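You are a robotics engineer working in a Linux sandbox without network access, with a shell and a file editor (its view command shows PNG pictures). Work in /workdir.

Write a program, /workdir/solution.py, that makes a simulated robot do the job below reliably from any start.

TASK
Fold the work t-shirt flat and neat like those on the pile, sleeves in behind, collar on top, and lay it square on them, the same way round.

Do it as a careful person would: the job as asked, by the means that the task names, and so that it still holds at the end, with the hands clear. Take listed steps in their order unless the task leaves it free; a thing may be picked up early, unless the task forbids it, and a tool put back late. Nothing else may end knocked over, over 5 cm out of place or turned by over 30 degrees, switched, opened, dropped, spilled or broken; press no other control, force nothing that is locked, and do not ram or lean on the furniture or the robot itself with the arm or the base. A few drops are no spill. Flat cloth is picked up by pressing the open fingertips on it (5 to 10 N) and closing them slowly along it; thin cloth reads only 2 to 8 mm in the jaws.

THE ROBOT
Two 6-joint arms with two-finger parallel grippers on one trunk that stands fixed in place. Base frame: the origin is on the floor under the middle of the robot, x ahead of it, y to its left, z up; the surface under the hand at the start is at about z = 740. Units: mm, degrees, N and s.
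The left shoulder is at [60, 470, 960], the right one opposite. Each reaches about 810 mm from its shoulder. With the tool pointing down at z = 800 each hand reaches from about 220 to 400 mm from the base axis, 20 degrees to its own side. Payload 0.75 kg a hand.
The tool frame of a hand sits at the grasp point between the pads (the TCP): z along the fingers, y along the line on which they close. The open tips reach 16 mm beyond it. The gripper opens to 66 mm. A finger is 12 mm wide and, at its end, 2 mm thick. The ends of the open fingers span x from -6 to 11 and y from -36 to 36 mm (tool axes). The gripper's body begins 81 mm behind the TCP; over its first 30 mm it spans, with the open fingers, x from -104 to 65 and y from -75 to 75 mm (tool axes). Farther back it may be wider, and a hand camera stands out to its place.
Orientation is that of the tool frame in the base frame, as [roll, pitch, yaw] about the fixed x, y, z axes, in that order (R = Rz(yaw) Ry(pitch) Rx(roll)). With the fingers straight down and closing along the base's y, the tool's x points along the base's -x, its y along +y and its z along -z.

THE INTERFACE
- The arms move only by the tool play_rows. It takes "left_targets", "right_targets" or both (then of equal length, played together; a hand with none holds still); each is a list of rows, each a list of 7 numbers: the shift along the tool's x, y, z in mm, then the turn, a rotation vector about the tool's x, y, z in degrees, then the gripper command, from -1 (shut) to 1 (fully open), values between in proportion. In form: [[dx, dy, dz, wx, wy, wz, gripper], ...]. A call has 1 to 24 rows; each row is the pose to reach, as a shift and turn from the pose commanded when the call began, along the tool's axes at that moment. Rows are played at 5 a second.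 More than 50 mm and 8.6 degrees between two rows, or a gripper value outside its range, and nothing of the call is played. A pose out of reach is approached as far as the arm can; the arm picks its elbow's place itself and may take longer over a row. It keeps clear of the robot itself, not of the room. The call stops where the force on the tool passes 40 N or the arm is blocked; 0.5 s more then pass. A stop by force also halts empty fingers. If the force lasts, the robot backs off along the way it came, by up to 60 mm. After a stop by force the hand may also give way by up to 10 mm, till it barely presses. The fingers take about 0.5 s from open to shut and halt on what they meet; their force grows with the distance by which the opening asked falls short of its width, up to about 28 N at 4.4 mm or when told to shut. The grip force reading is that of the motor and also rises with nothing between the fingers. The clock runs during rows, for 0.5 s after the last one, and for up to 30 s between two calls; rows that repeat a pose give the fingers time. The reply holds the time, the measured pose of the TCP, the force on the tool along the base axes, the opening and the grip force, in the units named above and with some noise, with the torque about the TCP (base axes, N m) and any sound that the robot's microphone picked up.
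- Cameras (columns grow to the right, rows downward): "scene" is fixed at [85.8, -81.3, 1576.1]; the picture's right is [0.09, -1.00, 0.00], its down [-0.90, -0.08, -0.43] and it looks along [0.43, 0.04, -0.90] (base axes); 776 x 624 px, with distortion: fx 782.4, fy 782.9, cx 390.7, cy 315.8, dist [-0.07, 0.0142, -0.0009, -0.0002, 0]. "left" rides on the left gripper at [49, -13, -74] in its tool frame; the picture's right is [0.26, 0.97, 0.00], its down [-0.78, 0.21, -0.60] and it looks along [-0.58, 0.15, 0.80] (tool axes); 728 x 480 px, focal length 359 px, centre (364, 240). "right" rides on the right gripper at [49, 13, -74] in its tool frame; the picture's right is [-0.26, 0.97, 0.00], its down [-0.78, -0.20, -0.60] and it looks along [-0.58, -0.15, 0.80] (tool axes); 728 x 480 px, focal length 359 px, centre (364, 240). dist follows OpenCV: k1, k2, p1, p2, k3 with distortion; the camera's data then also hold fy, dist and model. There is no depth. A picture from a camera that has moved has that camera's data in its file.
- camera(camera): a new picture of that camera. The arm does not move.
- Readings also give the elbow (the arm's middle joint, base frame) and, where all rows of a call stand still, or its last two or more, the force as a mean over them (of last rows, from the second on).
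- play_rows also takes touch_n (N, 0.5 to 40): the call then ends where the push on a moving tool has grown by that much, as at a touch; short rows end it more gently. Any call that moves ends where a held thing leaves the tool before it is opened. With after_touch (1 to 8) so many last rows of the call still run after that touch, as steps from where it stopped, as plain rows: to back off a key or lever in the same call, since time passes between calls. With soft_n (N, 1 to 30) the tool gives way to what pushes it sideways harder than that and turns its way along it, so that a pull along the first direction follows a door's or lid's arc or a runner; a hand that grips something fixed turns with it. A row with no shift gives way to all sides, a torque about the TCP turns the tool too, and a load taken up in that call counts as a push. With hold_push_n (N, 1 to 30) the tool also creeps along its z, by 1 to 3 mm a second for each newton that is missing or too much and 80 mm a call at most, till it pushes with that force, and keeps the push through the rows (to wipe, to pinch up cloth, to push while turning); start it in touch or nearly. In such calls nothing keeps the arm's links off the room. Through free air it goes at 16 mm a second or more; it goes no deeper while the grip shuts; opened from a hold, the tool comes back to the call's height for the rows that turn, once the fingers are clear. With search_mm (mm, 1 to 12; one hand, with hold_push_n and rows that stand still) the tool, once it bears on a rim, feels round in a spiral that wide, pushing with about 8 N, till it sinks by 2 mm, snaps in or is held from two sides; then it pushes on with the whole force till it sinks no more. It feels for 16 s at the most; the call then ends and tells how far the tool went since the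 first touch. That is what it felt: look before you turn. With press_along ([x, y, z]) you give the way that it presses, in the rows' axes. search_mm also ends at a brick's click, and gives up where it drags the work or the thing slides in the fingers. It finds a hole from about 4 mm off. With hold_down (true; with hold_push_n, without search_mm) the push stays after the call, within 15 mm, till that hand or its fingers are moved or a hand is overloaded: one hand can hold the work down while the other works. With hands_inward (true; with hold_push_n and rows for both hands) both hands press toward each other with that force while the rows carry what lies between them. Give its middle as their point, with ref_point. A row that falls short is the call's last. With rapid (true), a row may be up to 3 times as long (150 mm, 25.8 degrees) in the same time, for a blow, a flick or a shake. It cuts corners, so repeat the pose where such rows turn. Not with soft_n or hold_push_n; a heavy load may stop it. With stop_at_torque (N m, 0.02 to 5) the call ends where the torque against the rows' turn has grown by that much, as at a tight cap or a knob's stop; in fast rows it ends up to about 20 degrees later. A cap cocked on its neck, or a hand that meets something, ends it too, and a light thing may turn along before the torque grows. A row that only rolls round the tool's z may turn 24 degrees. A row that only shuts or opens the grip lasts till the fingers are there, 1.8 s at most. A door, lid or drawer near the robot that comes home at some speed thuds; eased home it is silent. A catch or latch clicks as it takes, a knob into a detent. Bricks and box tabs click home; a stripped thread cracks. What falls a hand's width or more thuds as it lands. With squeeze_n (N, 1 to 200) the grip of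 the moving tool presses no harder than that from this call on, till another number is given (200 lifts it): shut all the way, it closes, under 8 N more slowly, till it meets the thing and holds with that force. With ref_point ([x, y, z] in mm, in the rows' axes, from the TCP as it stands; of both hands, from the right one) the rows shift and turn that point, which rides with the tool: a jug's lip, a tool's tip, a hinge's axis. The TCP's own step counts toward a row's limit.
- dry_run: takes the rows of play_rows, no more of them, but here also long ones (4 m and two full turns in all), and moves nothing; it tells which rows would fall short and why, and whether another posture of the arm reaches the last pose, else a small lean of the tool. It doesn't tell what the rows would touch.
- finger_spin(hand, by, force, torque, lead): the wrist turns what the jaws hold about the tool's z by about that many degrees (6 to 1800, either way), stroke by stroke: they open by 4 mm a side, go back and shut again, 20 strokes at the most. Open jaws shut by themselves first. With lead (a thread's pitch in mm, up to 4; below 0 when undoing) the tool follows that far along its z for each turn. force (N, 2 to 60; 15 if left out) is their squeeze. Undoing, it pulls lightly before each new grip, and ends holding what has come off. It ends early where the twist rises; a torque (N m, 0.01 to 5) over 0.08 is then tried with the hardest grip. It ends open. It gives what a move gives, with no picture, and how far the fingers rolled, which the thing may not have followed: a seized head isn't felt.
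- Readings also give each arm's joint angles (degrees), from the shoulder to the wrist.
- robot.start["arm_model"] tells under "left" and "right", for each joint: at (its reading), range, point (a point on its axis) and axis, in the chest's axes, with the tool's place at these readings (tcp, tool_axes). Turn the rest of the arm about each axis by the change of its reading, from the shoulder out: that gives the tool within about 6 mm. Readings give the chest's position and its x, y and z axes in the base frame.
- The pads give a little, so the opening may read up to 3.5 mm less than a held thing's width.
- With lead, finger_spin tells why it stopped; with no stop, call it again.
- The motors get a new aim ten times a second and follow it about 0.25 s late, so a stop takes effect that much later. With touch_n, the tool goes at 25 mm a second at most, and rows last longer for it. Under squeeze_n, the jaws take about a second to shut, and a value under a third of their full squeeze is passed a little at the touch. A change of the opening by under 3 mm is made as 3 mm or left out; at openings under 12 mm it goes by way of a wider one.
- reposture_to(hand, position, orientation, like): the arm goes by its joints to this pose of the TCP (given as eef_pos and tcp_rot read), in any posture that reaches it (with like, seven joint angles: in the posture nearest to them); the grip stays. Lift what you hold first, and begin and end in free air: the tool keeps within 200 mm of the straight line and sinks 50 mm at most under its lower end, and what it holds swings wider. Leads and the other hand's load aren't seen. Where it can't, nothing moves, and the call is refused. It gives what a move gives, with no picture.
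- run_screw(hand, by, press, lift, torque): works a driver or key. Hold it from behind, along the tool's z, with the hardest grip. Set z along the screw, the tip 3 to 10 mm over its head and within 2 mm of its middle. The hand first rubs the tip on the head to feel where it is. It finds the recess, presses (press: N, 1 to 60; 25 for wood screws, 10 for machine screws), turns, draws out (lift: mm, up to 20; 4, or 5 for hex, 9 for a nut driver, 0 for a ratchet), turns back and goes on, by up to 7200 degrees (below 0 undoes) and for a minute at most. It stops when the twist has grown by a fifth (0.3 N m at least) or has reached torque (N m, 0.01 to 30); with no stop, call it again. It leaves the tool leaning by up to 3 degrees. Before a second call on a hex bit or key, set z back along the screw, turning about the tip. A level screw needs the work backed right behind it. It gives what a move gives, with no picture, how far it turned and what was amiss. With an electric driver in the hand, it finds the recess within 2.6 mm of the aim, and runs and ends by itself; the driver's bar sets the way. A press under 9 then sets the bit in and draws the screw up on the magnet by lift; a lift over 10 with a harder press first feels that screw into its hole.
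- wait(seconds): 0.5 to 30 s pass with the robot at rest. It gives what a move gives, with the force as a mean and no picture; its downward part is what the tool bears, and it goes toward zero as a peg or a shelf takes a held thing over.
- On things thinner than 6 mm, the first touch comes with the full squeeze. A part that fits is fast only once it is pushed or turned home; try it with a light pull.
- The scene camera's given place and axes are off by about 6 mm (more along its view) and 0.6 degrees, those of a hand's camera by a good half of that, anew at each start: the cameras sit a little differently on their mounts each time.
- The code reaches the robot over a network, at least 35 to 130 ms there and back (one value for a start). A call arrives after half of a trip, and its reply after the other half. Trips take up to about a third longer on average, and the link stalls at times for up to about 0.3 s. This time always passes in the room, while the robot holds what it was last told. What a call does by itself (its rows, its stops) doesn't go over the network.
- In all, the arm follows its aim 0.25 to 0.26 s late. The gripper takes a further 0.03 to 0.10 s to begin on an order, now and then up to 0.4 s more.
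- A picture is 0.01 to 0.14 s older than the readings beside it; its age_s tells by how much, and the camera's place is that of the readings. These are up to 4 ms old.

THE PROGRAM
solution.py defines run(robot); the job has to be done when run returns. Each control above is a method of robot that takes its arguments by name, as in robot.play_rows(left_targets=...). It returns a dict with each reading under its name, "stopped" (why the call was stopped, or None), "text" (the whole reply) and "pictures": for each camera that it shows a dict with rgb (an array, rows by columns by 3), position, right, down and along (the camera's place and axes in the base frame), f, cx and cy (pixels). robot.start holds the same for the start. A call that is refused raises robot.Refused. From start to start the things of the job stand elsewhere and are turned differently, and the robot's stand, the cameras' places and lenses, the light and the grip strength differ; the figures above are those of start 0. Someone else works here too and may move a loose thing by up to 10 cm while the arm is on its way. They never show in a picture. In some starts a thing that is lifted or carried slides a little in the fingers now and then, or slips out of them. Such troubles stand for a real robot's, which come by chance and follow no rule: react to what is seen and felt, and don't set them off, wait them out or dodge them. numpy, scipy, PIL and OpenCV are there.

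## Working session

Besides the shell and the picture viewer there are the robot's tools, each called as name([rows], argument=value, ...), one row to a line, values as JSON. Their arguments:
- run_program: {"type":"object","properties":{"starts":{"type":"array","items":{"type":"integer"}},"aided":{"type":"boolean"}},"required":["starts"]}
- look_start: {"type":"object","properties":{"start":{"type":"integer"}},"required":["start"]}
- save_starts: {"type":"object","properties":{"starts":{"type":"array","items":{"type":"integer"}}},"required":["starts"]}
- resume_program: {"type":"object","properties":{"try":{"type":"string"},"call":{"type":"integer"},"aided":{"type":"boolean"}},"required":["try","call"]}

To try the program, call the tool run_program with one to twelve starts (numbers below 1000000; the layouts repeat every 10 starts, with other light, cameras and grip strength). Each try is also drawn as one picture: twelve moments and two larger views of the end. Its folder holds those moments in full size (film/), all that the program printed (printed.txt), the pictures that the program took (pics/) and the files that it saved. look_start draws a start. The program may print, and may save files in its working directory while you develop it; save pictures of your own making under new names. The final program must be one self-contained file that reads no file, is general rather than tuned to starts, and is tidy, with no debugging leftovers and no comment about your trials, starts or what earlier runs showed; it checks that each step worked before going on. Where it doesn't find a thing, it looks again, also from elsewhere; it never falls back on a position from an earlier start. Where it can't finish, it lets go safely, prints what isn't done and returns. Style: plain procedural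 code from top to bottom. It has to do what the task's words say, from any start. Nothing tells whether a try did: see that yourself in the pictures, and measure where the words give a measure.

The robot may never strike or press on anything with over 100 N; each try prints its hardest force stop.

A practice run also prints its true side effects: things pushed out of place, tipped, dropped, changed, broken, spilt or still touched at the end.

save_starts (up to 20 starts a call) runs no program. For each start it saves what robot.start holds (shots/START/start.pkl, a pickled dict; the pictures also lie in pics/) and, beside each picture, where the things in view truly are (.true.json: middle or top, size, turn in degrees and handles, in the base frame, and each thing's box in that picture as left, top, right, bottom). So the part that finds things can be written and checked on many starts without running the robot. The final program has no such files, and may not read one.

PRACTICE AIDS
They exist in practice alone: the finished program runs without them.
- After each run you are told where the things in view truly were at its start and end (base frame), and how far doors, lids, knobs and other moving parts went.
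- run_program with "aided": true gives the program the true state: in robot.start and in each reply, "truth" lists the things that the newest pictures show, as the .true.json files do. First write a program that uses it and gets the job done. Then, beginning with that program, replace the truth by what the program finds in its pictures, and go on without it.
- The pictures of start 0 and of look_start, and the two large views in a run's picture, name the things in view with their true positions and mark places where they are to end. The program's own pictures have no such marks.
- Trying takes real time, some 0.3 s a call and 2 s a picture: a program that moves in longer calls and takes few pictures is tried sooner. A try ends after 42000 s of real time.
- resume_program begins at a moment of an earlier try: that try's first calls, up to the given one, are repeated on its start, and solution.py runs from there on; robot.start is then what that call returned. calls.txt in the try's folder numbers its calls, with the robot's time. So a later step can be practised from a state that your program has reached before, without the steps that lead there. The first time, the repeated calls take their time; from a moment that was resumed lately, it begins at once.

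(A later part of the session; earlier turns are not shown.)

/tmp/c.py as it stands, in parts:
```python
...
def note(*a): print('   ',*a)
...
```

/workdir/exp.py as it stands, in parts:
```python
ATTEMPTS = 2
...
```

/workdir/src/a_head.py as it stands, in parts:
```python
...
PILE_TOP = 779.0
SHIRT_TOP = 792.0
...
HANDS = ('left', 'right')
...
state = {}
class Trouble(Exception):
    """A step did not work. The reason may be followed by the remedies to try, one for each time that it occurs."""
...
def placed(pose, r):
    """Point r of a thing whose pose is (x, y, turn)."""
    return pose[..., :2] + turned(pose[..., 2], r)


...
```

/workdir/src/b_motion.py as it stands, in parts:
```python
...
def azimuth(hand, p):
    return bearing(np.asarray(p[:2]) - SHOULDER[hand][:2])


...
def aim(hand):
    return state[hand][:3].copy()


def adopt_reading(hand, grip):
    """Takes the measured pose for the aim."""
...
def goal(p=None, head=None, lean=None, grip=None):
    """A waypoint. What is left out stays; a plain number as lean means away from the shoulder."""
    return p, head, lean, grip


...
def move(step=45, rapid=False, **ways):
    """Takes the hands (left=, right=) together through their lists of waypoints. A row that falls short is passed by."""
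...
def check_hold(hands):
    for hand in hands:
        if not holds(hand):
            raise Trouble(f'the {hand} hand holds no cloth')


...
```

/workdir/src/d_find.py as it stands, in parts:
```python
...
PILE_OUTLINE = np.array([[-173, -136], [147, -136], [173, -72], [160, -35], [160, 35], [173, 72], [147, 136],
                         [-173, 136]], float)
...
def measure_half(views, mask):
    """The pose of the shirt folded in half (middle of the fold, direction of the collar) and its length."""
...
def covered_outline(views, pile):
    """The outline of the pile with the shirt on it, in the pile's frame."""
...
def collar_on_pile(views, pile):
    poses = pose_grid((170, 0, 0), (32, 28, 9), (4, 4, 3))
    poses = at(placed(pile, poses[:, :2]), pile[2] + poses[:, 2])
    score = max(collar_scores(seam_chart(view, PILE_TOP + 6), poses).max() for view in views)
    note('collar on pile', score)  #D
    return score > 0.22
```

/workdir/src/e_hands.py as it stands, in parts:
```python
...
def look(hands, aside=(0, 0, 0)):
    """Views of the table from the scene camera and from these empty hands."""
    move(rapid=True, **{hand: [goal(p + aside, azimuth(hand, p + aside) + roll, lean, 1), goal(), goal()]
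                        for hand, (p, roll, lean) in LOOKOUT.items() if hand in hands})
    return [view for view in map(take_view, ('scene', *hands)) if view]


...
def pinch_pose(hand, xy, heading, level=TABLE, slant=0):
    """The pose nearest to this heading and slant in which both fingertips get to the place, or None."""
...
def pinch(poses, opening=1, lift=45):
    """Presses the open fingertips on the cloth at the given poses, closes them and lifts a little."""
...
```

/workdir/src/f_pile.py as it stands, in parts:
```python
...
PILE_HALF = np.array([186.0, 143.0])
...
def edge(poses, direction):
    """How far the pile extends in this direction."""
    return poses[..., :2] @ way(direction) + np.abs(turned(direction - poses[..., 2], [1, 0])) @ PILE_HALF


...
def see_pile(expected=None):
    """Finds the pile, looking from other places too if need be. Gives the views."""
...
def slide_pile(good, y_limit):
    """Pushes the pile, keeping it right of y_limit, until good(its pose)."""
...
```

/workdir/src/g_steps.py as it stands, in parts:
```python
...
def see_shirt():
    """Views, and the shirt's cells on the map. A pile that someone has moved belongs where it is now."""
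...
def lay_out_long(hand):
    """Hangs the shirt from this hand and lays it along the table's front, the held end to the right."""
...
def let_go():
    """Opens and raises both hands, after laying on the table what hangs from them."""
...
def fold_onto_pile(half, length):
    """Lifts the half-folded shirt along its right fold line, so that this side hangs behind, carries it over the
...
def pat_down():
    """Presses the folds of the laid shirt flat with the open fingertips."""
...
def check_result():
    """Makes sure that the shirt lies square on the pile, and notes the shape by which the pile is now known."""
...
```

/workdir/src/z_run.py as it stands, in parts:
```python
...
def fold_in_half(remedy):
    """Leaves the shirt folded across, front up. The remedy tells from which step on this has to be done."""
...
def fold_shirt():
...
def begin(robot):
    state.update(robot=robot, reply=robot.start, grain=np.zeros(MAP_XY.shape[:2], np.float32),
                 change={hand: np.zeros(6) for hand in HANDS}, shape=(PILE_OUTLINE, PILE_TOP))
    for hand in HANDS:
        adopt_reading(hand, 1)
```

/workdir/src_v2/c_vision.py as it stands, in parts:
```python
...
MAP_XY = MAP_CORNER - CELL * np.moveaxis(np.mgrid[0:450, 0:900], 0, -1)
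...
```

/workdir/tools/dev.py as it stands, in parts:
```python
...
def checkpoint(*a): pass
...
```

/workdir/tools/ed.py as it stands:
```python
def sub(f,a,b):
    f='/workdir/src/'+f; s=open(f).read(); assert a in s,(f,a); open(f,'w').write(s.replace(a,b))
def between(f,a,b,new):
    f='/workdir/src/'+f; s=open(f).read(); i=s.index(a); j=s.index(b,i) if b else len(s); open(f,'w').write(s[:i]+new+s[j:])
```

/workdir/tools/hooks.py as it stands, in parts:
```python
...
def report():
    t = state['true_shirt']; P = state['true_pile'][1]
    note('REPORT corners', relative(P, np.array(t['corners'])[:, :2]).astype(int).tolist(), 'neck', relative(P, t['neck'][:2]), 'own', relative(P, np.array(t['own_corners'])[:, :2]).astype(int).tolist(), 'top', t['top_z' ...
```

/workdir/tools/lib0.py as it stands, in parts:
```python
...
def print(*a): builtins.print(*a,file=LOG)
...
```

```bash
cd /workdir && cat src/d_find.py src/e_hands.py src/f_pile.py
```

```text
# ---------------------------------------------------------------- finding the pile and the shirt

# Outline of a folded shirt, its collar toward +x.
PILE_OUTLINE = np.array([[-173, -136], [147, -136], [173, -72], [160, -35], [160, 35], [173, 72], [147, 136],
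                         [-173, 136]], float)

# The cross fold lies this far from the hem.
LOWER_HALF = 316.0


def outline_points(polygon, gap=12):
    """Points along an anticlockwise polygon, and the outward normals there."""
    points, normals = [], []
    for a, b in zip(polygon, np.roll(polygon, -1, axis=0)):
        length = np.linalg.norm(b - a)
        count = max(1, round(length / gap))
        points += [a + (b - a) * (i + 0.5) / count for i in range(count)]
        normals += [turned(-90, b - a) / length] * count
    return np.array(points), np.array(normals)


def pose_grid(centre, spans, steps):
    ranges = [c + np.arange(-span, span + step / 2, step) for c, span, step in zip(centre, spans, steps)]
    return np.stack(np.meshgrid(*ranges), -1).reshape(-1, 3)


def fit_pile(views, outline, top, near):
    """The pose of the pile, as (x, y, direction of the collar), and the share of its outline that shows."""
    chart = chart_of(views, TABLE + 6, top)

    def scores(poses, margin, gap):
        points, normals = outline_points(outline, gap)
        smooth = cv2.GaussianBlur(chart, (0, 0), margin / CELL / 2)
        parts = [(lookup(smooth, placed(some[:, None], points - margin * normals))
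                  - lookup(smooth, placed(some[:, None], points + margin * normals))).mean(1) / 2
                 for some in np.array_split(poses, len(poses) // 4000 + 1)]
        return np.concatenate(parts)

    poses = pose_grid((480, -250, 0), (260, 450, 90), (14, 14, 6)) if near is None else \
        pose_grid(near, (130, 130, 36), (10, 10, 4))
    pose = poses[scores(poses, 18, 40).argmax()]
    best = []
    for pose in [pose] + ([pose + [0, 0, 180]] if near is None else []):
        for margin, size in ((10, 4), (5, 1.5)):
            poses = pose_grid(pose, (5 * size, 5 * size, 1.5 * size), (size, size, 0.3 * size))
            score = scores(poses, margin, 12)
            pose = poses[score.argmax()]
        best.append((score.max(), np.array([*pose[:2], wrap(pose[2])])))
    score, pose = max(best, key=lambda pair: pair[0])
    return pose, score


def shirt_mask(views, pile):
    """The map cells of the largest piece of cloth beside the pile."""
    chart = chart_of(views, TABLE + 5)
    hidden = np.zeros(chart.shape, np.uint8)
    outline = placed(pile, [[180, 142], [-180, 142], [-180, -142], [180, -142]])
    for view in views:
        eye = view['position']
        shadow = eye[:2] + (outline - eye[:2]) * (eye[2] - TABLE) / (eye[2] - PILE_TOP)
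        hull = cv2.convexHull(cell_of(np.r_[outline, shadow])[:, ::-1].astype(np.int32))
        cv2.fillConvexPoly(hidden, hull, 1)
    cloth = (chart > 0.3) & (cv2.dilate(hidden, disc(5)) == 0) & (MAP_XY[..., 0] > 150) & (MAP_XY[..., 0] < 820)
    cloth = cv2.morphologyEx(cloth.astype(np.uint8), cv2.MORPH_OPEN, disc(2))
    cloth = cv2.morphologyEx(cloth, cv2.MORPH_CLOSE, disc(3))
    contours = cv2.findContours(cloth, cv2.RETR_EXTERNAL, cv2.CHAIN_APPROX_NONE)[0]
    largest = max(contours, key=cv2.contourArea, default=None)
    if largest is None or cv2.contourArea(largest) * CELL ** 2 < 10000:
        raise Trouble('the shirt was not seen')
    return cv2.drawContours(np.zeros_like(cloth), [largest], 0, 1, -1)


def border_of(mask):
    """The border of a mask as points, anticlockwise."""
    contour = max(cv2.findContours(mask, cv2.RETR_EXTERNAL, cv2.CHAIN_APPROX_NONE)[0], key=len)[:, 0]
    points = MAP_XY[contour[:, 1], contour[:, 0]]
    return points if cv2.contourArea(points.astype(np.float32), True) > 0 else points[::-1]


def place_at(mask, tip):
    """Where to pinch an end of the cloth, and the direction from that end into the cloth."""
    inside = MAP_XY[mask > 0]
    inward = bearing(inside[np.linalg.norm(inside - tip, axis=1) < 45].mean(0) - tip)
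    return np.maximum(tip + 22 * way(inward), [252, -np.inf]), inward


def tips_of(mask, toward):
    """The ends that stick out, best first. Ends that lie toward the given vector count more."""
    border = border_of(mask)
    body = cv2.morphologyEx(mask, cv2.MORPH_OPEN, disc(17))
    jutting = np.minimum(lookup(cv2.distanceTransform(1 - body, cv2.DIST_L2, 5), border) * CELL, 60)
    score = np.linalg.norm(border - MAP_XY[mask > 0].mean(0), axis=1) + jutting + border @ toward
    tips = []
    while len(tips) < 6 and score.max() > -np.inf:
        tips.append(border[score.argmax()])
        score[np.linalg.norm(border - tips[-1], axis=1) < 90] = -np.inf
    return tips


def corners_of(mask, radius, sharpness):
    """The border, and the indices on it of corners where cloth fills less than this share of a disc."""
    border, kernel = border_of(mask), disc(round(radius / CELL))
    filled = lookup(cv2.filter2D(mask.astype(np.float32), -1, kernel / kernel.sum()), border)
    least = np.min([np.roll(filled, i) for i in range(-8, 9)], axis=0)
    return border, np.flatnonzero((filled == least) & (filled < sharpness))


def seam_chart(view, level):
    """Thin dark lines in the cloth, as complex numbers whose angle is twice that of the line's normal."""
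    cloth = cv2.erode((sample(view, view['kind'], MAP_XY, level) > 0.5).astype(np.uint8), disc(3))
    grey = sample(view, view['grey'], MAP_XY, level)
    xx, xy, yy = (gaussian_filter(grey, 1.3, order=order) for order in ((2, 0), (1, 1), (0, 2)))
    across = xx - yy + 2j * xy
    dark = np.maximum(xx + yy + np.abs(across), 0)
    noise = np.median(dark[cloth > 0]) if cloth.any() else 1
    return gaussian_filter(np.tanh((dark / (3 * noise + 1e-6)) ** 2) * cloth * np.exp(1j * np.angle(across)), 1.3)


def collar_scores(seams, poses):
    """How well the two lines of the collar's front band show. A pose is the middle between the collar's peaks and
    the direction of the head."""
    t = np.radians(np.linspace(-78, 78, 25))
    best = -1
    for depth in (39, 46, 53, 60, 67, 74, 81):
        arcs = [np.stack([-(depth + band) * np.cos(t) ** 1.1, (73 + band) * np.sin(t)], -1) for band in (0, 20)]
        normals = np.angle(np.concatenate([np.gradient(arc, axis=0) @ [1j, -1] for arc in arcs]))
        found = lookup(seams, placed(poses[:, None], np.concatenate(arcs)))
        best = np.maximum(best, (found * np.exp(-2j * (normals + np.radians(poses[:, 2:])))).real.mean(1))
    return best


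def find_collar(views, mask):
    """The collar's pose. None unless its peaks lie on the shirt's border, with the front up."""
    border, corners = corners_of(mask, 20, 0.47)
    pairs = [(a, b) for a in corners for b in corners
             if 125 < np.linalg.norm(border[b] - border[a]) < 175 and (b - a) % len(border) < 130]
    if not pairs:
        return None
    poses = np.array([[*(border[a] + border[b]) / 2, bearing(border[b] - border[a]) - 90] for a, b in pairs])
    near = (poses[:, None] + pose_grid((0, 0, 0), (8, 8, 6), (4, 4, 3))).reshape(-1, 3)
    scores = np.max([collar_scores(seam_chart(view, TABLE + 5), near).reshape(len(poses), -1)
                     for view in views], (0, 2))
    scores *= lookup(mask, placed(poses, [-6, 0])) == 0
    note('collar', poses[scores.argmax()], scores.max())  #D
    return poses[scores.argmax()] if scores.max() > 0.22 else None


def find_far_edge(border):
    """The pose of the cloth's far edge and the indices of its left and right end. None unless it is long and straight."""
    left, right = (np.argmax(border @ way(angle)) for angle in (40, -45))
    points = np.roll(border, -right, axis=0)[:(left - right) % len(border)][25:-25]
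    if len(points) < 110:
        return None
    slope, offset = np.polyfit(points[:, 1], points[:, 0], 1)
    line = np.array([offset, 0, -np.degrees(np.arctan(slope))])
    return (line, left, right) if abs(line[2]) < 20 and np.abs(relative(line, points)[:, 0]).max() < 22 else None


def find_waist(mask):
    """For each hand the place on its side where the cross fold belongs, and the direction from there along the fold.
    None unless the lower half of the shirt lies flat, its hem away from the robot."""
    border = border_of(mask)
    hem = find_far_edge(border)
    if not hem:
        return None
    line, left, right = hem
    local, ends, flaws = relative(line, border), [], []
    for corner, side in ((left, 1), (right, -1)):
        flank = local[(corner + side * np.arange(300)) % len(border)]
        flank = flank[np.argmax(flank[:, 0] < -50):np.argmax(flank[:, 0] < -260)]
        if len(flank) < 60:
            return None
        fit = np.polyfit(*flank.T, 1)
        flaws.append(np.abs(np.polyval(fit, flank[:, 0]) - flank[:, 1]).max())
        ends.append([-LOWER_HALF, np.polyval(fit, -LOWER_HALF) - 18 * side])
    note('waist', line, np.array(ends).ravel(), np.array(flaws))  #D
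    if max(flaws) > 22 or not 408 < ends[0][1] - ends[1][1] < 465:
        return None
    return {hand: (placed(line, end), line[2] - 90 * side) for hand, end, side in zip(HANDS, ends, (1, -1))}


def fold_edge(border):
    edge = find_far_edge(border)
    if not edge:
        raise Trouble('the shirt is not folded straight across', 'spread', 'afresh')
    return edge[0]


def find_fold(mask):
    """For each hand a place near its end of the cross fold, and the direction from there along the fold."""
    border = border_of(mask)
    line = fold_edge(border)
    along = relative(line, border)
    along = along[along[:, 0] > -25, 1]
    return {'left': (placed(line, [-14, along.max() - 25]), line[2] - 90),
            'right': (placed(line, [-14, along.min() + 25]), line[2] + 90)}


def measure_half(views, mask):
    """The pose of the shirt folded in half (middle of the fold, direction of the collar) and its length."""
    line = fold_edge(border_of(mask))
    collar = find_collar(views, mask)
    if collar is None:
        raise Trouble('the collar does not lie on top', 'smooth', 'spread', 'other end')
    back, middle = relative(line, collar[:2])
    skew = wrap(collar[2] - line[2] - 180)
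    note('half', collar, 'length', -back, 'skew', skew)  #D
    if not 348 < -back < 382 or abs(skew) > 7:
        raise Trouble('the cross fold is not where it belongs', 'spread', 'spread', 'afresh')
    return np.array([*placed(line, [0, middle]), line[2] + 180]), -back


def covered_outline(views, pile):
    """The outline of the pile with the shirt on it, in the pile's frame."""
    cloth = (chart_of(views[::-1], TABLE + 6, SHIRT_TOP) > 0.3).astype(np.uint8)
    cloth = cv2.morphologyEx(cv2.morphologyEx(cloth, cv2.MORPH_CLOSE, disc(2)), cv2.MORPH_OPEN, disc(3))
    pieces = cv2.connectedComponents(cloth)[1]
    piece = lookup(pieces, placed(pile, PILE_OUTLINE / 2)).max()
    if not piece:
        raise Trouble('the shirt was not seen on the pile')
    border = relative(pile, border_of((pieces == piece).astype(np.uint8)))
    return cv2.approxPolyDP(border.astype(np.float32), 3, True)[:, 0].astype(float)


def collar_on_pile(views, pile):
    poses = pose_grid((170, 0, 0), (32, 28, 9), (4, 4, 3))
    poses = at(placed(pile, poses[:, :2]), pile[2] + poses[:, 2])
    score = max(collar_scores(seam_chart(view, PILE_TOP + 6), poses).max() for view in views)
    note('collar on pile', score)  #D
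    return score > 0.22


# ---------------------------------------------------------------- looking and pinching

# From here a hand, rolled right round, looks down on the table and leaves the scene camera's view free.
LOOKOUT = {'left': (np.array([380.0, 260, 1320]), 168, 40), 'right': (np.array([400.0, -420, 1330]), -168, 38)}
CAMERA = {'left': np.array([49, -13, -74]), 'right': np.array([49, 13, -74])}


def look(hands, aside=(0, 0, 0)):
    """Views of the table from the scene camera and from these empty hands."""
    move(rapid=True, **{hand: [goal(p + aside, azimuth(hand, p + aside) + roll, lean, 1), goal(), goal()]
                        for hand, (p, roll, lean) in LOOKOUT.items() if hand in hands})
    return [view for view in map(take_view, ('scene', *hands)) if view]


def reading_error(hand):
    """How far the fingertips are shifted and turned from where they are read, as the hand's camera last told."""
    if take_view(hand) is None:
        note('no registration', hand)  #D
    turn, shift = np.split(state['change'][hand], 2)
    to_tips = tool_axes(state[hand][3], state[hand][4:6]) @ ([0, 0, TIP] - CAMERA[hand])
    error = (shift + Rotation.from_rotvec(turn, degrees=True).apply(to_tips) - to_tips) * [1, 1, 0]
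    note('reading error', hand, error, turn)  #D
    return error, turn


def pinch_pose(hand, xy, heading, level=TABLE, slant=0):
    """The pose nearest to this heading and slant in which both fingertips get to the place, or None."""
    if lookup(state['room'], xy) < 48:
        return None
    out = azimuth(hand, xy)
    for cost in range(0, 100, 3):
        for swing in range(-cost, cost + 1, 3):
            for tilt in {slant + cost - abs(swing), slant - cost + abs(swing)}:
                head = out + wrap(heading + swing - out)
                lean = tilt * way(head)
                p = at(xy, level) - TIP * pointing(lean)
                if abs(tilt) <= 42 and abs(head - out) < 165 and reaches(hand, p + at(8 * way(out), 0), lean) \
                        and reaches(hand, p + [0, 0, 50], lean) and clears(p, head, lean):
                    return p, head, lean
    return None


def pinch(poses, opening=1, lift=45):
    """Presses the open fingertips on the cloth at the given poses, closes them and lifts a little."""
    move(rapid=True, **{hand: [goal(p + [0, 0, 200], head, lean, opening)] for hand, (p, head, lean) in poses.items()})
    move(**{hand: [goal(p + [0, 0, 150], lean=lean), goal(), goal()] for hand, (p, _, lean) in poses.items()})
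    places, ways = {}, {}
    for hand, (p, head, lean) in poses.items():
        error, turn = reading_error(hand)
        places[hand] = p - error
        ways[hand] = [goal(p - error + [0, 0, rise], head - turn[2], lean + [turn[1], -turn[0]]) for rise in (70, 35, 35)]
    move(**ways)
    free = {hand: upward_force(hand) for hand in poses}
    move(step=15, **{hand: [goal(p + aim(hand) - measured(hand))] for hand, p in places.items()})
    press(free)
    for hand in poses:  #D
        note('pinch', hand, 'miss', measured(hand) - places[hand])  #D
    shut(poses)
    shift(poses, [0, 0, lift])
    check_hold(poses)


# ---------------------------------------------------------------- sliding the pile
# Both hands must reach it for the last fold, so it is slid nearer, and back again afterwards.

PILE_HALF = np.array([186.0, 143.0])
GYRATION = 122.0

# Pushes square on a side of the pile, in its own frame: point of contact, direction, travel of its middle.
PUSHES = np.array([[*((along * way(side + 90) - way(side)) * PILE_HALF), side, travel]
                   for side in (0, 90, 180, -90) for along in (-0.66, -0.48, -0.3, -0.14, 0, 0.14, 0.3, 0.48, 0.66)
                   for travel in (20, 35, 50, 70, 95, 125, 160, 200)])


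def slid(pose, push, share=1.0):
    """The pile's pose after this share of a push."""
    travel = push[..., 3] * share
    turn = np.degrees(-turned(-push[..., 2], push[..., :2])[..., 1] * travel / GYRATION ** 2)
    chord = turned(push[..., 2] + turn / 2, [1, 0]) * (travel * np.sinc(turn / 360))[..., None]
    return at(placed(pose, chord), pose[..., 2] + turn)


def edge(poses, direction):
    """How far the pile extends in this direction."""
    return poses[..., :2] @ way(direction) + np.abs(turned(direction - poses[..., 2], [1, 0])) @ PILE_HALF


def can_push(poses, pushes, y_limit):
    """Whether the right hand has reach and room for the pushes, and the pile keeps off the platform and the shirt."""
    limits = {180: max(-188, edge(state['home'], 180) + 8), 90: y_limit, -90: max(590, edge(state['home'], -90) + 50)}
    fine = True
    for share in (0, 0.5, 1):
        now = slid(poses, pushes, share)
        ahead = turned(now[..., 2] + pushes[..., 2], [1, 0])
        tip = placed(now, pushes[..., :2]) - (30 if share == 0 else 0) * ahead
        span = np.linalg.norm(tip - 4 * ahead - SHOULDER['right'][:2], axis=-1)
        fine = fine & (span > 200) & (span < 588) & (tip[..., 0] > 245 + 10 * ahead[..., 0]) \
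            & (tip[..., 1] > state['home'][1] - 320) & (tip[..., 1] < y_limit + 10)
        for direction, limit in limits.items():
            fine &= edge(now, direction) < np.maximum(limit, edge(poses, direction) + 3)
    return fine


def push_planner(good, y_limit):
    """A function that gives the best next push toward the good poses, by value iteration over a grid of poses."""
    low, step, shape = np.array([330.0, -540, -96]), np.array([10.0, 10, 4]), (25, 38, 38)
    grid = low + step * np.moveaxis(np.indices(shape), 0, -1).reshape(-1, 3)
    pushes = PUSHES[np.abs(slid(np.zeros(3), PUSHES)[:, 2]) < 62]
    cost, many = 1 + pushes[:, 3] / 400, 20.0

    def outcomes(poses, pushes):
        cell = np.rint((slid(poses, pushes) - low) / step).astype(int)
        fine = can_push(poses, pushes, y_limit) & ((cell >= 0) & (cell < shape)).all(-1)
        return np.where(fine, np.ravel_multi_index(np.moveaxis(cell, -1, 0), shape, mode='clip'), -1).astype(np.int32)

    moves, done = np.array([outcomes(grid, push) for push in pushes]), good(grid)
    value = np.append(np.where(done, 0, many), np.inf)
    for _ in range(30):
        to_go = np.where(done, 0, np.minimum(many, np.min([c + value[m] for c, m in zip(cost, moves)], axis=0)))
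        value[:-1] = gaussian_filter(to_go.reshape(shape), 0.95, mode='constant', cval=many).ravel()

    def best_push(pose):
        total = cost + value[outcomes(pose, pushes)]
        if total.min() == np.inf:
            raise Trouble('there is no room to push the pile')
        return pushes[total.argmin()]

    return best_push


def push_pile(pose, push, slack):
    """Pushes the foot of the pile with both fingertips of the right hand, taking it to lie this much inside the
    pile's outline. Gives the pose that the pile should then have."""
    poses = slid(pose, push, np.linspace(0, 1, 7))
    tips, directions = placed(poses, push[:2]), poses[:, 2] + push[2]
    outs = np.array([azimuth('right', tip) for tip in tips])
    heads = directions + 360 * np.round((outs[3] - directions[3]) / 360)
    if np.abs(heads - outs).max() > 160:
        heads -= 180 * np.sign(heads[3] - outs[3])
    error, turn = np.zeros(3), np.zeros(3)

    def tips_at(i, beyond, height):
        for tilt in (18, 13, 8, 4, 0):
            lean = tilt * way(directions[i])
            p = at(tips[i] + beyond * way(directions[i]), TABLE + height) - TIP * pointing(lean) - error
            if reaches('right', p, lean) and clears(p, heads[i], lean):
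                break
        return goal(p, heads[i] - turn[2], lean + [turn[1], -turn[0]], 1)

    move(rapid=True, right=[tips_at(0, -30, 220)])
    move(right=[tips_at(0, -30, 160), goal(), goal()])
    error, turn = reading_error('right')
    for gap in (30, 55):
        move(right=[tips_at(0, -gap, 70), tips_at(0, -gap, 35), tips_at(0, -gap, 10), goal()])
        if measured('right')[2] - aim('right')[2] < 10:
            break
    else:
        raise Trouble('the fingers found no room beside the pile')
    note('push', push, 'lag', measured('right') - aim('right'))  #D
    move(step=25, right=[tips_at(i, slack - 6, 10) for i in range(6)] + [tips_at(6, slack, 10), goal(), tips_at(6, -30, 14)])
    move(right=[tips_at(6, -35, 140)])
    return poses[-1]


def see_pile(expected=None):
    """Finds the pile, looking from other places too if need be. Gives the views."""
    for aside in ((0, 0, 0), (30, 70, -30), (-20, -70, -30)):
        views = look(HANDS, aside)
        pose, score = fit_pile(views, *state['shape'], expected)
        note('pile', pose, score)  #D
        if score > 0.4:
            state['pile'] = pose
            return views
    raise Trouble('the pile was not found')


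def slide_pile(good, y_limit):
    """Pushes the pile, keeping it right of y_limit, until good(its pose)."""
    best_push = None if good(state['pile']) else push_planner(good, y_limit)
    slack = dict.fromkeys(PUSHES[:, 2], 0)
    for _ in range(20):
        if good(state['pile']):
            return
        push = best_push(state['pile'])
        expected = push_pile(state['pile'], push, slack[push[2]])
        note('pile expected', expected, 'slack', slack[push[2]])  #D
        see_pile(expected)
        short = (placed(expected, push[:2]) - placed(state['pile'], push[:2])) @ way(expected[2] + push[2])
        slack[push[2]] = np.clip(slack[push[2]] + 0.7 * short, -12, 30)
    if not good(state['pile']):
        raise Trouble('the pile did not slide to its place')


def out_of_the_way(poses):
    return (edge(poses, 90) < -165) & (poses[..., 0] < max(465, state['home'][0] + 15))


def within_reach(poses):
    """Whether both hands can lay the last fold on a pile that lies so."""
    def span(hand, r):
        return np.linalg.norm(placed(poses, r) - SHOULDER[hand][:2], axis=-1)

    return (span('left', [-175, -165]) < 770) & (span('left', [-175, 120]) < 722) & (edge(poses, 90) < -55) \
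        & (placed(poses, [-175, -165])[..., 0] > 195) & (poses[..., 0] < 472)


def back_home(poses):
    home = state['home']
    return (np.linalg.norm(poses[..., :2] - home[:2], axis=-1) < 28) & (np.abs(poses[..., 2] - home[2]) < 16)
```

```bash
cd /workdir && cat src/g_steps.py src/z_run.py tools/hooks.py tools/mk.py
```

```text
# ---------------------------------------------------------------- spreading the shirt

def see_shirt():
    """Views, and the shirt's cells on the map. A pile that someone has moved belongs where it is now."""
    before = state['pile']
    views = look(['left']) if holds('right') else see_pile(before)
    if np.linalg.norm(state['pile'][:2] - before[:2]) > 30:
        state['home'] = state['home'] + state['pile'] - before
    move(rapid=True, left=[goal([390, 470, 1290], 165, 30), goal(), goal()])
    views += filter(None, [take_view('left')])
    state['room'] = room_chart(views)
    return views, shirt_mask(views, state['pile'])


def first_reachable(hand, mask, tips, heading=None):
    for tip in tips:
        place, inward = place_at(mask, tip)
        pose = pinch_pose(hand, place, inward if heading is None else heading)
        if pose:
            return pose
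    raise Trouble(f'the {hand} hand reaches no end of the shirt')


def lay_out_long(hand):
    """Hangs the shirt from this hand and lays it along the table's front, the held end to the right."""
    p = aim(hand)
    if hand == 'left':
        hang = [goal([380, np.clip(p[1], 150, 480), 1250], -30, 0), goal([335, 640, 1480], -30)]
        lay = [goal([330, 620, 1430]), goal([320, -40, 790], -60, 0)]
    else:
        hang = [goal([380, 70, 1280], 60, 0)]
        lay = [goal([370, 60, 1120]), goal([320, -90, 790], 90, 0)]
    move(**{hand: [goal(at(p[:2], max(p[2], 930))), *hang]})
    check_hold([hand])
    move(**{hand: lay})
    release([hand])


def park(hand):
    release([hand])
    move(**{hand: [goal(SHOULDER[hand] + [300, 0, 140], lean=0)]})


def let_go():
    """Opens and raises both hands, after laying on the table what hangs from them."""
    for hand in sorted(HANDS, key=holds):
        hangs = list(filter(holds, HANDS)) == [hand] and aim(hand)[2] > 900
        for step in (lay_out_long, park) if hangs else (park,):
            with suppress(Trouble):
                step(hand)


def start_afresh(toward):
    """Lays the shirt out long from an end that lies toward the given vector."""
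    for _ in range(4):
        try:
            mask = see_shirt()[1]
            pose = pinch_pose('left', *place_at(mask, tips_of(mask, toward)[0]))
            if pose:
                pinch({'left': pose})
                return lay_out_long('left')
            toward = [0, -3]
            pinch({'right': first_reachable('right', mask, tips_of(mask, toward))})
            lay_out_long('right')
        except Trouble as trouble:
            note('TROUBLE', trouble)  #D
            let_go()
    raise Trouble('the shirt could not be picked up')


def stretch_out(away):
    """Lifts the shirt with both hands, so that it falls open, and lays it down away from the robot or toward it.
    The right hand keeps its hold."""
    gap = np.linalg.norm(aim('left') - aim('right'))
    right, span = (-105, min(gap, 670)) if away else (-195, min(gap + 90, 685))
    note('rope', away, gap, width('left'), width('right'))  #D

    def both(*waypoints):
        move(left=[tips_to('left', [x - behind, right + span - slack, z], -45) for x, behind, z, slack in waypoints],
             right=[tips_to('right', [x, right + slack, z], 45) for x, _, z, slack in waypoints])
        check_hold(HANDS)

    if away:
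        both((340, 0, 950, 20), (275, 0, 1270, 0))
        both((280, 0, 1160, 0), (430, 40, 930, 0), (640, 110, 815, 5), (635, 110, 785, 20))
    else:
        both((480, 60, 1020, 50), (470, 0, 1340, 20), (520, 0, 1365, 0))
        both((690, 0, 1355, 0), (700, 0, 1320, 0), (680, 0, 1282, 0), (450, 0, 1052, 0), (225, 0, 827, 8),
             (238, 0, 795, 35), (260, 0, 790, 40))
        move(right=[goal(head=0)])
    release(['left'])


def spread_out(away):
    """Holds the shirt by the cuff at its right end. Held at the hem too and laid away from the robot, it shows its
    other cuff; held at both cuffs and laid toward the robot, it lies flat. Gives the ends of the cross fold."""
    mask = see_shirt()[1]
    poses = {'right': first_reachable('right', mask, tips_of(mask, [0, -3])[:2])}
    side, was_away = int(away), False
    for _ in range(7):
        checkpoint('unspread')  #D
        held = poses['right'][0] if poses else aim('right')
        border, corners = corners_of(mask, 40, 0.42)
        ends = [p for p in border[corners] if np.linalg.norm(p - held[:2]) > 400]
        poses['left'] = first_reachable('left', mask, sorted(ends, key=lambda p: -p @ [side, 0.8]), -45)
        pinch(poses, opening=0.4)
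        stretch_out(away)
        mask = see_shirt()[1]
        waist = not away and find_waist(mask)
        if waist:
            release(['right'])
            return waist
        poses, side = {}, -1 if away else 1
        away, was_away = not away and (not was_away or bool(find_far_edge(border_of(mask)))), away
    raise Trouble('the shirt did not fall open', 'other end')


# ---------------------------------------------------------------- folding

def fold_across(ends):
    """Hangs the shirt from the ends of its cross fold, so that its wrinkles drop out, and draws it flat."""
    poses = {hand: pinch_pose(hand, *ends[hand]) for hand in HANDS}
    if not all(poses.values()):
        raise Trouble('the fold is out of reach')
    gathered = sum(18 * abs(np.sin(np.radians(poses[hand][1] - ends[hand][1]))) for hand in HANDS)
    half_span = (np.linalg.norm(ends['left'][0] - ends['right'][0]) - gathered + 8) / 2
    note('fold ends', ends, poses, half_span)  #D

    def both(*waypoints):
        ways = {}
        for hand, side in zip(HANDS, (1, -1)):
            head = poses[hand][1] - ends[hand][1] - 90 * side
            ways[hand] = [tips_to(hand, [x, 210 + side * half_span, z], head) for x, z in waypoints]
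        move(**ways)
        check_hold(HANDS)

    pinch(poses, opening=0.7)
    note('widths', width('left'), width('right'))  #D
    both((200 + aim('left')[0] / 2, 950), (330, 1160), (208, 1155))
    take_view('scene')  #D
    both((205, 1120), (220, 1055), (400, 990), (605, 758))
    release(HANDS)


def take_fold_line(half, length):
    """Pinches all layers at two places on the right fold line. Gives how far these lie from the cross fold."""
    along = {'left': 18, 'right': np.clip(633 - length, 260, 275)}
    poses = {hand: pinch_pose(hand, placed(half, [along[hand], 147]), half[2] - 190, slant=21) for hand in HANDS}
    if not all(poses.values()):
        raise Trouble('the fold line is out of reach', 'smooth', 'spread')
    pinch(poses, lift=18)
    note('widths', width('left'), width('right'), along['right'])  #D
    if width('right') < 5:
        raise Trouble('the right hand does not get all layers', 'smooth', 'spread')
    return along


def fold_onto_pile(half, length):
    """Lifts the half-folded shirt along its right fold line, so that this side hangs behind, carries it over the
    pile and lays it down in a U, which turns the left side under."""
    pile = state['pile']
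    head = pile[2] + 170
    for v, z in ((70, 1010), (125, 960)):
        move(rapid=z > 1000, **{hand: [goal(at(placed(pile, [u, v]), z), head, 0), goal()]
                                for hand, u in zip(HANDS, (-170, 110))})
    errors = {hand: (reading_error(hand)[0] + measured(hand) - aim(hand)) * [1, 1, 0] for hand in HANDS}
    move(rapid=True, left=[goal([480, 200, 1050], 0, 0)], right=[goal([400, -250, 1050], 30, 0)])

    along = take_fold_line(half, length)
    ends = {'left': along['left'] - length / 2 + 3, 'right': along['right'] - length / 2 + 8}
    half_span = (ends['right'] - ends['left']) / 2
    middle = (aim('left') + aim('right'))[:2] / 2
    shift(HANDS, [0, 0, 60])
    swing = [(0, middle + [0, 60], 1000), (20, (450, 130), 1200), (55, (480, 60), 1270), (90, (500, -50), 1280)]
    move(**{hand: [goal(at(centre + side * half_span * way(turn), z), turn - 10, 21 * way(-10))
                   for turn, centre, z in swing] for hand, side in zip(HANDS, (1, -1))})
    check_hold(HANDS)

    def lay(step, *waypoints):
        """Each waypoint: the left and the right hand's place across the pile, and their height over it."""
        move(step, **{hand: [tips_to(hand, at(placed(pile, [ends[hand], w[i]]), PILE_TOP + w[2]) - errors[hand], head)
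                             for w in waypoints] for i, hand in enumerate(HANDS)})
        check_hold(HANDS)

    state['over pile'] = True
    lay(45, (128, 118, 490), (125, 113, 485))
    checkpoint('hang')  #D
    lay(35, (25, 7, 455), (-78, -98, 370), (-122, -152, 326), (-122, -152, 280))
    lay(30, (-100, -122, 250), (4, -12, 140), (112, 98, 32), (140, 125, 14))
    release(HANDS)


def pat_down():
    """Presses the folds of the laid shirt flat with the open fingertips."""
    places = [(-150, -85, 0), (-150, 0, 0), (-150, 85, 0), (-70, 108, 90), (60, 108, 90), (60, -108, 90),
              (-40, -108, 90), (-120, -112, 90), (-80, -55, 90), (30, -40, 90)]
    for u, v, turn in places:
        xy = placed(state['pile'], [u, v])
        heading = state['pile'][2] + turn
        pose = pinch_pose('right', xy, heading, PILE_TOP + 9)
        if pose:
            p, head, lean = pose
            move(right=[goal(p + [0, 0, 80], head, lean, 0.6), goal(p + [0, 0, 15]), goal(p), goal(p + [0, 0, 1]),
                        goal(p + [0, 0, 80])])
            take_view('scene'); note('PAT', u, v, state.get('true_shirt', {}).get('top_z'))  #D


def check_result():
    """Makes sure that the shirt lies square on the pile, and notes the shape by which the pile is now known."""
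    views = look(HANDS)
    outline = covered_outline(views, state['pile'])
    beyond = np.abs(outline).max(0) - PILE_HALF
    note('VERDICT', outline.min(0), outline.max(0))  #D
    if beyond.max() > 28 or not collar_on_pile(views, state['pile']):
        raise Trouble('the shirt does not lie square on the pile')
    state['shape'] = outline, SHIRT_TOP


def take_off_pile():
    """Brings the shirt from the pile back to the table."""
    pinch({'right': pinch_pose('right', placed(state['pile'], [120, 105]), state['pile'][2] + 90, SHIRT_TOP)}, 0.4)
    lay_out_long('right')



# ---------------------------------------------------------------- the job

def fold_in_half(remedy):
    """Leaves the shirt folded across, front up. The remedy tells from which step on this has to be done."""
    if remedy == 'smooth':
        return fold_across(find_fold(see_shirt()[1]))
    slide_pile(out_of_the_way, 50)
    if remedy != 'spread':
        start_afresh({'heap': [0, 0.2], 'afresh': [0, -3], 'other end': [0, 3]}[remedy])
    fold_across(spread_out(away=remedy != 'spread'))


def fold_shirt():
    remedy, troubles = 'heap', Counter()
    for _ in range(ATTEMPTS):
        try:
            fold_in_half(remedy)
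            measure_half(*see_shirt())
            slide_pile(within_reach, -45)
            checkpoint('ready')  #D
            fold_onto_pile(*measure_half(*see_shirt()))
            look(HANDS); report(); checkpoint('laid')  #D
            return
        except Trouble as trouble:
            note('TROUBLE', trouble)  #D
            reason, *remedies = trouble.args
            remedy = remedies[troubles[reason] % len(remedies)] if remedies else 'afresh'
            troubles[reason] += 1
            let_go()
    raise Trouble(reason)


def begin(robot):
    state.update(robot=robot, reply=robot.start, grain=np.zeros(MAP_XY.shape[:2], np.float32),
                 change={hand: np.zeros(6) for hand in HANDS}, shape=(PILE_OUTLINE, PILE_TOP))
    for hand in HANDS:
        adopt_reading(hand, 1)


import pickle as _pickle, zlib as _zlib, base64 as _b64, traceback as _tb
_LOG = open('log.txt', 'w', buffering=1)
np.set_printoptions(suppress=True, linewidth=200, precision=1)
def note(*a): print(*[round(float(x), 2) if isinstance(x, (float, np.floating)) else x for x in a], file=_LOG)
def trace_move(rows):
    state['n'] = state.get('n', 0) + 1; r = state['reply']
    for h in rows:
        note(f" #{state['n']} t{r['time']:.1f} {h[0]}", np.round(state[h][:6]).astype(int), 'err', np.round(measured(h) - aim(h)).astype(int), 'F', np.round(r[h + '_ft_force']).astype(int), 'w', r[h + '_grip_width'], r[h + '_gripper_force'])
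    if r['stopped'] or 'short' in r['text']: note('STOP', r['stopped'], [l for l in r['text'].split('\n') if 'short' in l])
def trace_picture(camera, r):
    state['n'] = state.get('n', 0) + 1
    note(f" #{state['n']} picture", camera)
    for t in r.get('truth', []):
        if t['name'] == 'work t-shirt':
            state['true_shirt'] = t
            if camera == 'scene': note('  TRUE shirt', np.array(t['own_corners']).astype(int).tolist(), np.array(t['neck']).astype(int).tolist(), t['lies_open'], t['top_z'], 'corners', np.array(t['corners'])[:, :2].astype(int).tolist())
    T = sorted([t for t in r.get('truth', []) if t['name'].startswith('folded')], key=lambda t: t['centre'][2])
    if len(T) == 2:
        state['true_pile'] = np.array([[*t['centre'][:2], t['yaw'] + 90] for t in T])
        if camera == 'right': note('  TRUE pile', *state['true_pile'])
def checkpoint(name):
    d = {k: v for k, v in state.items() if k not in ('robot', 'reply', 'room')}; d['grain'] = np.clip(np.rint(d['grain'] * 30), -127, 127).astype(np.int8)
    open(f"ck_{name}_{state['n']}.bin", 'wb').write(_zlib.compress(_pickle.dumps(d))); note('CHECKPOINT', name, state['n'])
def restore(robot):
    """picks the checkpoint whose time fits"""
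    blob = _b64.b64decode(min(RESUME, key=lambda r: abs(r[0] - robot.start['time']))[1])
    state.update(_pickle.loads(_zlib.decompress(blob)), robot=robot, reply=robot.start, room=np.full(MAP_XY.shape[:2], 999)); state['grain'] = state['grain'].astype(np.float32) / 30
    note('restored', state['n'], robot.start['time'])
def report():
    t = state['true_shirt']; P = state['true_pile'][1]
    note('REPORT corners', relative(P, np.array(t['corners'])[:, :2]).astype(int).tolist(), 'neck', relative(P, t['neck'][:2]), 'own', relative(P, np.array(t['own_corners'])[:, :2]).astype(int).tolist(), 'top', t['top_z'])
# mk.py final | mk.py dev | mk.py exp.py [run:checkpoint ...]
import sys,glob,re,base64
src=''.join(open(f).read() for f in sorted(glob.glob('/workdir/src/*.py')))
if sys.argv[1]=='final':
    out=''.join(l for l in src.splitlines(True) if not l.rstrip().endswith('#D'))
else:
    out=src+open('/workdir/tools/hooks.py').read()
    if sys.argv[1]!='dev':
        out+='RESUME=[]\n'
        for a in sys.argv[2:]:
            run,ck=a.split(':'); f=max(glob.glob(f'/workdir/runs/{run}/ck_{ck}*.bin'),key=lambda f:int(f[:-4].split('_')[-1])); n=f[:-4].split('_')[-1]
            t=[float(l.split()[1]) for l in open(f'/workdir/runs/{run}/calls.txt') if l.split()[0]==n][0]; print(run,'call',n,'t',t)
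            out+=f'RESUME.append(({t},{base64.b64encode(open(f,"rb").read()).decode()!r}))\n'
        out+=open(sys.argv[1]).read()
compile(out,'solution','exec')
open('/workdir/solution.py','w').write(out)
```

```bash
cd /workdir && cat > /tmp/e.py <<'EOF'
exec(open('/workdir/tools/ed.py').read())
s=open('src/g_steps.py').read()
i=s.index('def check_result():')
s=s[:i]+'''def check_result():
    """Makes sure that the shirt lies square on the pile, and notes the shape by which the pile is now known."""
    views = look(HANDS)
    outline = covered_outline(views, state['pile'])
    state['shape'] = outline, SHIRT_TOP
    beyond = np.abs(outline).max(0) - PILE_HALF
    note('VERDICT', outline.min(0), outline.max(0)); report(); checkpoint('patted')  #D
    if not collar_on_pile(views, state['pile']) or beyond.max() > 28:
        raise Trouble('the shirt does not lie square on the pile')


def take_off_pile():
    """Brings the shirt from the pile back to the table, if the fingers find it there."""
    for place in ((-140, 100), (120, 100), (0, 0), (120, -90), (-120, -90)):
        for hand in HANDS:
            xy = placed(state['pile'], place)
            pose = pinch_pose(hand, xy, azimuth(hand, xy), SHIRT_TOP)
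            if pose and state['over pile']:
                with suppress(Trouble):
                    pinch({hand: pose}, opening=0.4)
                    lay_out_long(hand)
                let_go()
    state.update({'over pile': False, 'shape': (PILE_OUTLINE, PILE_TOP)})
'''
open('src/g_steps.py','w').write(s)
sub('src/g_steps.py','''    p = aim(hand)
    if hand == 'left':
        hang = [goal([380, np.clip(p[1], 150, 480), 1250], -30, 0), goal([335, 640, 1480], -30)]
        lay = [goal([330, 620, 1430]), goal([320, -40, 790], -60, 0)]
    else:
        hang = [goal([380, 70, 1280], 60, 0)]
        lay = [goal([370, 60, 1120]), goal([320, -90, 790], 90, 0)]
''','''    p, beside_pile = aim(hand), edge(state['pile'], 90) + 70
    if hand == 'left':
        hang = [goal([380, np.clip(p[1], 150, 480), 1250], -30, 0), goal([335, 640, 1480], -30)]
        lay = [goal([330, 620, 1430]), goal([320, max(-40, beside_pile), 790], -60, 0)]
    else:
        hang = [goal([380, max(70, beside_pile + 110), 1280], 60, 0)]
        lay = [goal([370, max(60, beside_pile + 110), 1120]), goal([320, max(-90, beside_pile), 790], 90, 0)]
''')
sub('src/g_steps.py','''    check_hold([hand])
    move(**{hand: lay})
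''','''    check_hold([hand])
    state['over pile'] = False
    move(**{hand: lay})
''')
s=open('src/z_run.py').read()
i=s.index('def fold_shirt():')
s=s[:i]+'''def fold_shirt():
    """Goes through the steps, and after any trouble takes them up again where the remedy says."""
    remedy, troubles = 'heap', Counter()
    for _ in range(ATTEMPTS):
        try:
            if state['over pile']:
                take_off_pile()
            fold_in_half(remedy)
            measure_half(*see_shirt())
            slide_pile(within_reach, -45)
            checkpoint('ready')  #D
            fold_onto_pile(*measure_half(*see_shirt()))
            look(HANDS); report(); checkpoint('laid')  #D
            pat_down()
            return check_result()
        except Trouble as trouble:
            note('TROUBLE', trouble)  #D
            reason, *remedies = trouble.args
            remedy = remedies[troubles[reason] % len(remedies)] if remedies else 'afresh'
            troubles[reason] += 1
            let_go()
    raise Trouble(reason)


def put_pile_back():
    for _ in range(3):
        with suppress(Trouble):
            return slide_pile(back_home, 150)
        let_go()
        see_pile(state['pile'])
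    slide_pile(back_home, 150)


def run(robot):
    state.clear()
    state.update({'robot': robot, 'reply': robot.start, 'grain': np.zeros(MAP_XY.shape[:2], np.float32),
                  'change': {hand: np.zeros(6) for hand in HANDS}, 'shape': (PILE_OUTLINE, PILE_TOP), 'over pile': False})
    for hand in HANDS:
        adopt_reading(hand, 1)
    try:
        see_pile()
    except Trouble as trouble:
        print(f'The shirt is not folded: {trouble.args[0]}.')
        return
    state['home'] = state['pile']
    for step, undone in ((fold_shirt, 'The shirt is not folded on the pile'), (put_pile_back, 'The pile is not in its place')):
        try:
            step()
        except Trouble as trouble:
            print(f'{undone}: {trouble.args[0]}.')
            let_go()
    report(); checkpoint('home')  #D
'''
open('src/z_run.py','w').write(s)
EOF
python3 /tmp/e.py; cat tools/ed.py; cat tools/t_mock.py; cat tools/mock.py; cat tools/end.py; cat tools/brief.sh; cat tools/keep.sh
```

```text
def sub(f,a,b):
    f='/workdir/src/'+f; s=open(f).read(); assert a in s,(f,a); open(f,'w').write(s.replace(a,b))
def between(f,a,b,new):
    f='/workdir/src/'+f; s=open(f).read(); i=s.index(a); j=s.index(b,i) if b else len(s); open(f,'w').write(s[:i]+new+s[j:])
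exec(open('/workdir/tools/mock.py').read().split("G['run'](R())")[0])
r=R(); G['begin'](r); S=G['state']; G['see_pile'](); S['home']=S['pile']; G['see_shirt'](); S['pile']=np.array([442,-306,-56.]);  G['take_view']=lambda c:None;G['report']=lambda:None
H=G['HANDS']; G['look'](H)
XY=G['MAP_XY']; mask=((XY[...,0]>230)&(XY[...,0]<690)&(abs(XY[...,1]-125)<225)).astype(np.uint8)
G['pinch']({'left':G['pinch_pose']('left',np.array([400,550.]),-45),'right':G['pinch_pose']('right',np.array([340,-50.]),80)})
G['stretch_out'](True);G['look'](['left'])
for p in ([680,280.],[640,80.]):
    G['pinch']({'left':G['pinch_pose']('left',np.array(p),-45)}); G['stretch_out'](True);G['look'](['left'])
G['pinch']({'left':G['pinch_pose']('left',np.array([252,380.]),-45)}); G['stretch_out'](False);G['let_go']()
G['fold_across'](G['find_waist'](mask))
G['look'](H)
G['fold_onto_pile'](np.array([600,200,180.]),378)
G['look'](H);G['pat_down']()
print(open('/tmp/log.txt').read())
# mock.py run : plays solution.py against the pictures of a run, to catch plain errors
import sys,glob,json,os,cv2,numpy as np
from scipy.spatial.transform import Rotation as Rot
os.chdir('/tmp'); G={}; exec(compile(open('/workdir/solution.py').read(),'solution','exec'),G)
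run=sys.argv[1]; F={c:[f for f in sorted(glob.glob(f'/workdir/keep/{run}/pics/*_{c}.png')) if '/000_' not in f] for c in ('scene','left','right')}
class R:
    class Refused(Exception): pass
    def __init__(s):
        s.P={'left':np.array([285.,47,1069]),'right':np.array([309.,-172,1081])}; s.A={h:np.diag([-1.,1,-1]) for h in s.P}; s.g={h:1 for h in s.P}; s.t=0; s.start=s.rep()
    def rep(s):
        r={'time':s.t,'stopped':None,'text':''}
        for h in s.P:
            p=s.P[h].copy(); p[2]=max(p[2],756); r.update({h+'_eef_pos':p,h+'_tcp_rot':Rot.from_matrix(s.A[h]).as_euler('xyz',degrees=True),h+'_grip_width':max(6,33*(s.g[h]+1)),h+'_gripper_force':20,h+'_ft_force':[0,0,0]})
        return r
    def play_rows(s,rapid=False,**k):
        for h in s.P:
            T=k.get(h+'_targets')
            if T:
                T=np.array(T); assert len(T)<=24; m=3 if rapid else 1
                assert np.linalg.norm(np.diff(np.r_[[[0,0,0]],T[:,:3]],axis=0),axis=1).max()<=50*m and np.abs(T[:,6]).max()<=1
                s.P[h]=s.P[h]+s.A[h]@T[-1,:3]; s.A[h]=s.A[h]@Rot.from_rotvec(T[-1,3:6],degrees=True).as_matrix(); s.g[h]=T[-1,6]; n=len(T)
        s.t+=n*.2+.5; return s.rep()
    def camera(s,camera):
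        f=F[camera][0]; c=json.load(open(f[:-4]+'.json')); c['rgb']=cv2.imread(f)[...,::-1].copy(); return {**s.rep(),'pictures':{camera:c}}
G['reading_error']=lambda h:(np.zeros(3),np.zeros(3))
G['run'](R()); print(open('/tmp/log.txt').read())
# end.py ck runs... : pile-frame views at a checkpoint
exec(open('/workdir/tools/dev.py').read())
ims=[]
for run in sys.argv[2:]:
    for ck in sys.argv[1].split(','):
        if not glob.glob(f'/workdir/runs/{run}/ck_{ck}*'): continue
        V=look_at(run,ck)
        for v in [V[0],V[-1]]: ims.append(label(pile_view(v,state['pile'],795,s=1.25),run[9:]+' '+ck))
grid(ims,6)
#!/bin/bash
for d in /workdir/runs/$1_*; do echo; echo "== $(basename $d)"; grep -E "^(TROUBLE|STOP|<run_path>|[A-Za-z]*Error|shoulder widths|widths|half|CHECKPOINT|no reg|rope|VERDICT)" $d/log.txt | sed 's/CHECKPOINT /@/; s/hand out of reach, approached as far as the arm can: row [0-9]*//; s/(1 is at the shoulder)//' | cut -c1-100 | tr '\n' '|'; done
#!/bin/sh
# keep.sh 046 : copies the pictures of these runs to keep/
for d in /workdir/runs/$1_*; do n=$(basename $d); mkdir -p /workdir/keep/$n; cp -rn $d/pics /workdir/keep/$n/; doneTraceback (most recent call last):
  File "/tmp/e.py", line 29, in <module>
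    sub('src/g_steps.py','''    p = aim(hand)
    ~~~^^^^^^^^^^^^^^^^^^^^^^^^^^^^^^^^^^^^^^
        if hand == 'left':
        ^^^^^^^^^^^^^^^^^^
    ...<11 lines>...
            lay = [goal([370, max(60, beside_pile + 110), 1120]), goal([320, max(-90, beside_pile), 790], 90, 0)]
            ^^^^^^^^^^^^^^^^^^^^^^^^^^^^^^^^^^^^^^^^^^^^^^^^^^^^^^^^^^^^^^^^^^^^^^^^^^^^^^^^^^^^^^^^^^^^^^^^^^^^^
    ''')
    ^^^^
  File "<string>", line 2, in sub
FileNotFoundError: [Errno 2] No such file or directory: '/workdir/src/src/g_steps.py'
```

```bash
cd /workdir && sed -i "s#sub('src/g_steps.py'#sub('g_steps.py'#" /tmp/e.py && python3 /tmp/e.py && cat > /tmp/e2.py <<'EOF'
exec(open('/workdir/tools/ed.py').read())
between('z_run.py','def run(robot):','    try:\n        see_pile()','''def begin(robot):
    state.clear()
    state.update(robot=robot, reply=robot.start, grain=np.zeros(MAP_XY.shape[:2], np.float32),
                 change={hand: np.zeros(6) for hand in HANDS}, shape=(PILE_OUTLINE, PILE_TOP), covered=False)
    for hand in HANDS:
        adopt_reading(hand, 1)


def run(robot):
    begin(robot)
''')
sub('g_steps.py',"state.update({'over pile': False, 'shape': (PILE_OUTLINE, PILE_TOP)})","state.update(covered=False, shape=(PILE_OUTLINE, PILE_TOP))")
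sub('g_steps.py',"    state['over pile'] = False\n","    state.update(covered=False, shape=(PILE_OUTLINE, PILE_TOP))\n")
sub('g_steps.py',"'over pile'","'covered'")
sub('z_run.py',"'over pile'","'covered'")
EOF
python3 /tmp/e2.py; cat > exp.py <<'EOF'
ATTEMPTS = 2
_run = run
def run(robot):
    try:
        _run(robot)
    except Exception:
        note(_tb.format_exc())
EOF
python3 tools/mk.py exp.py && python3 tools/t_mock.py 050_start49 | tail -5
```

```text
 #121 t204.8 r [ 352 -270  884   34    0    0] err [0 0 0] F [0 0 0] w 52.8 20
PAT -80 -55 None
 #122 t207.1 r [ 426 -353  884   34    0    0] err [0 0 0] F [0 0 0] w 52.8 20
PAT 30 -40 None
```

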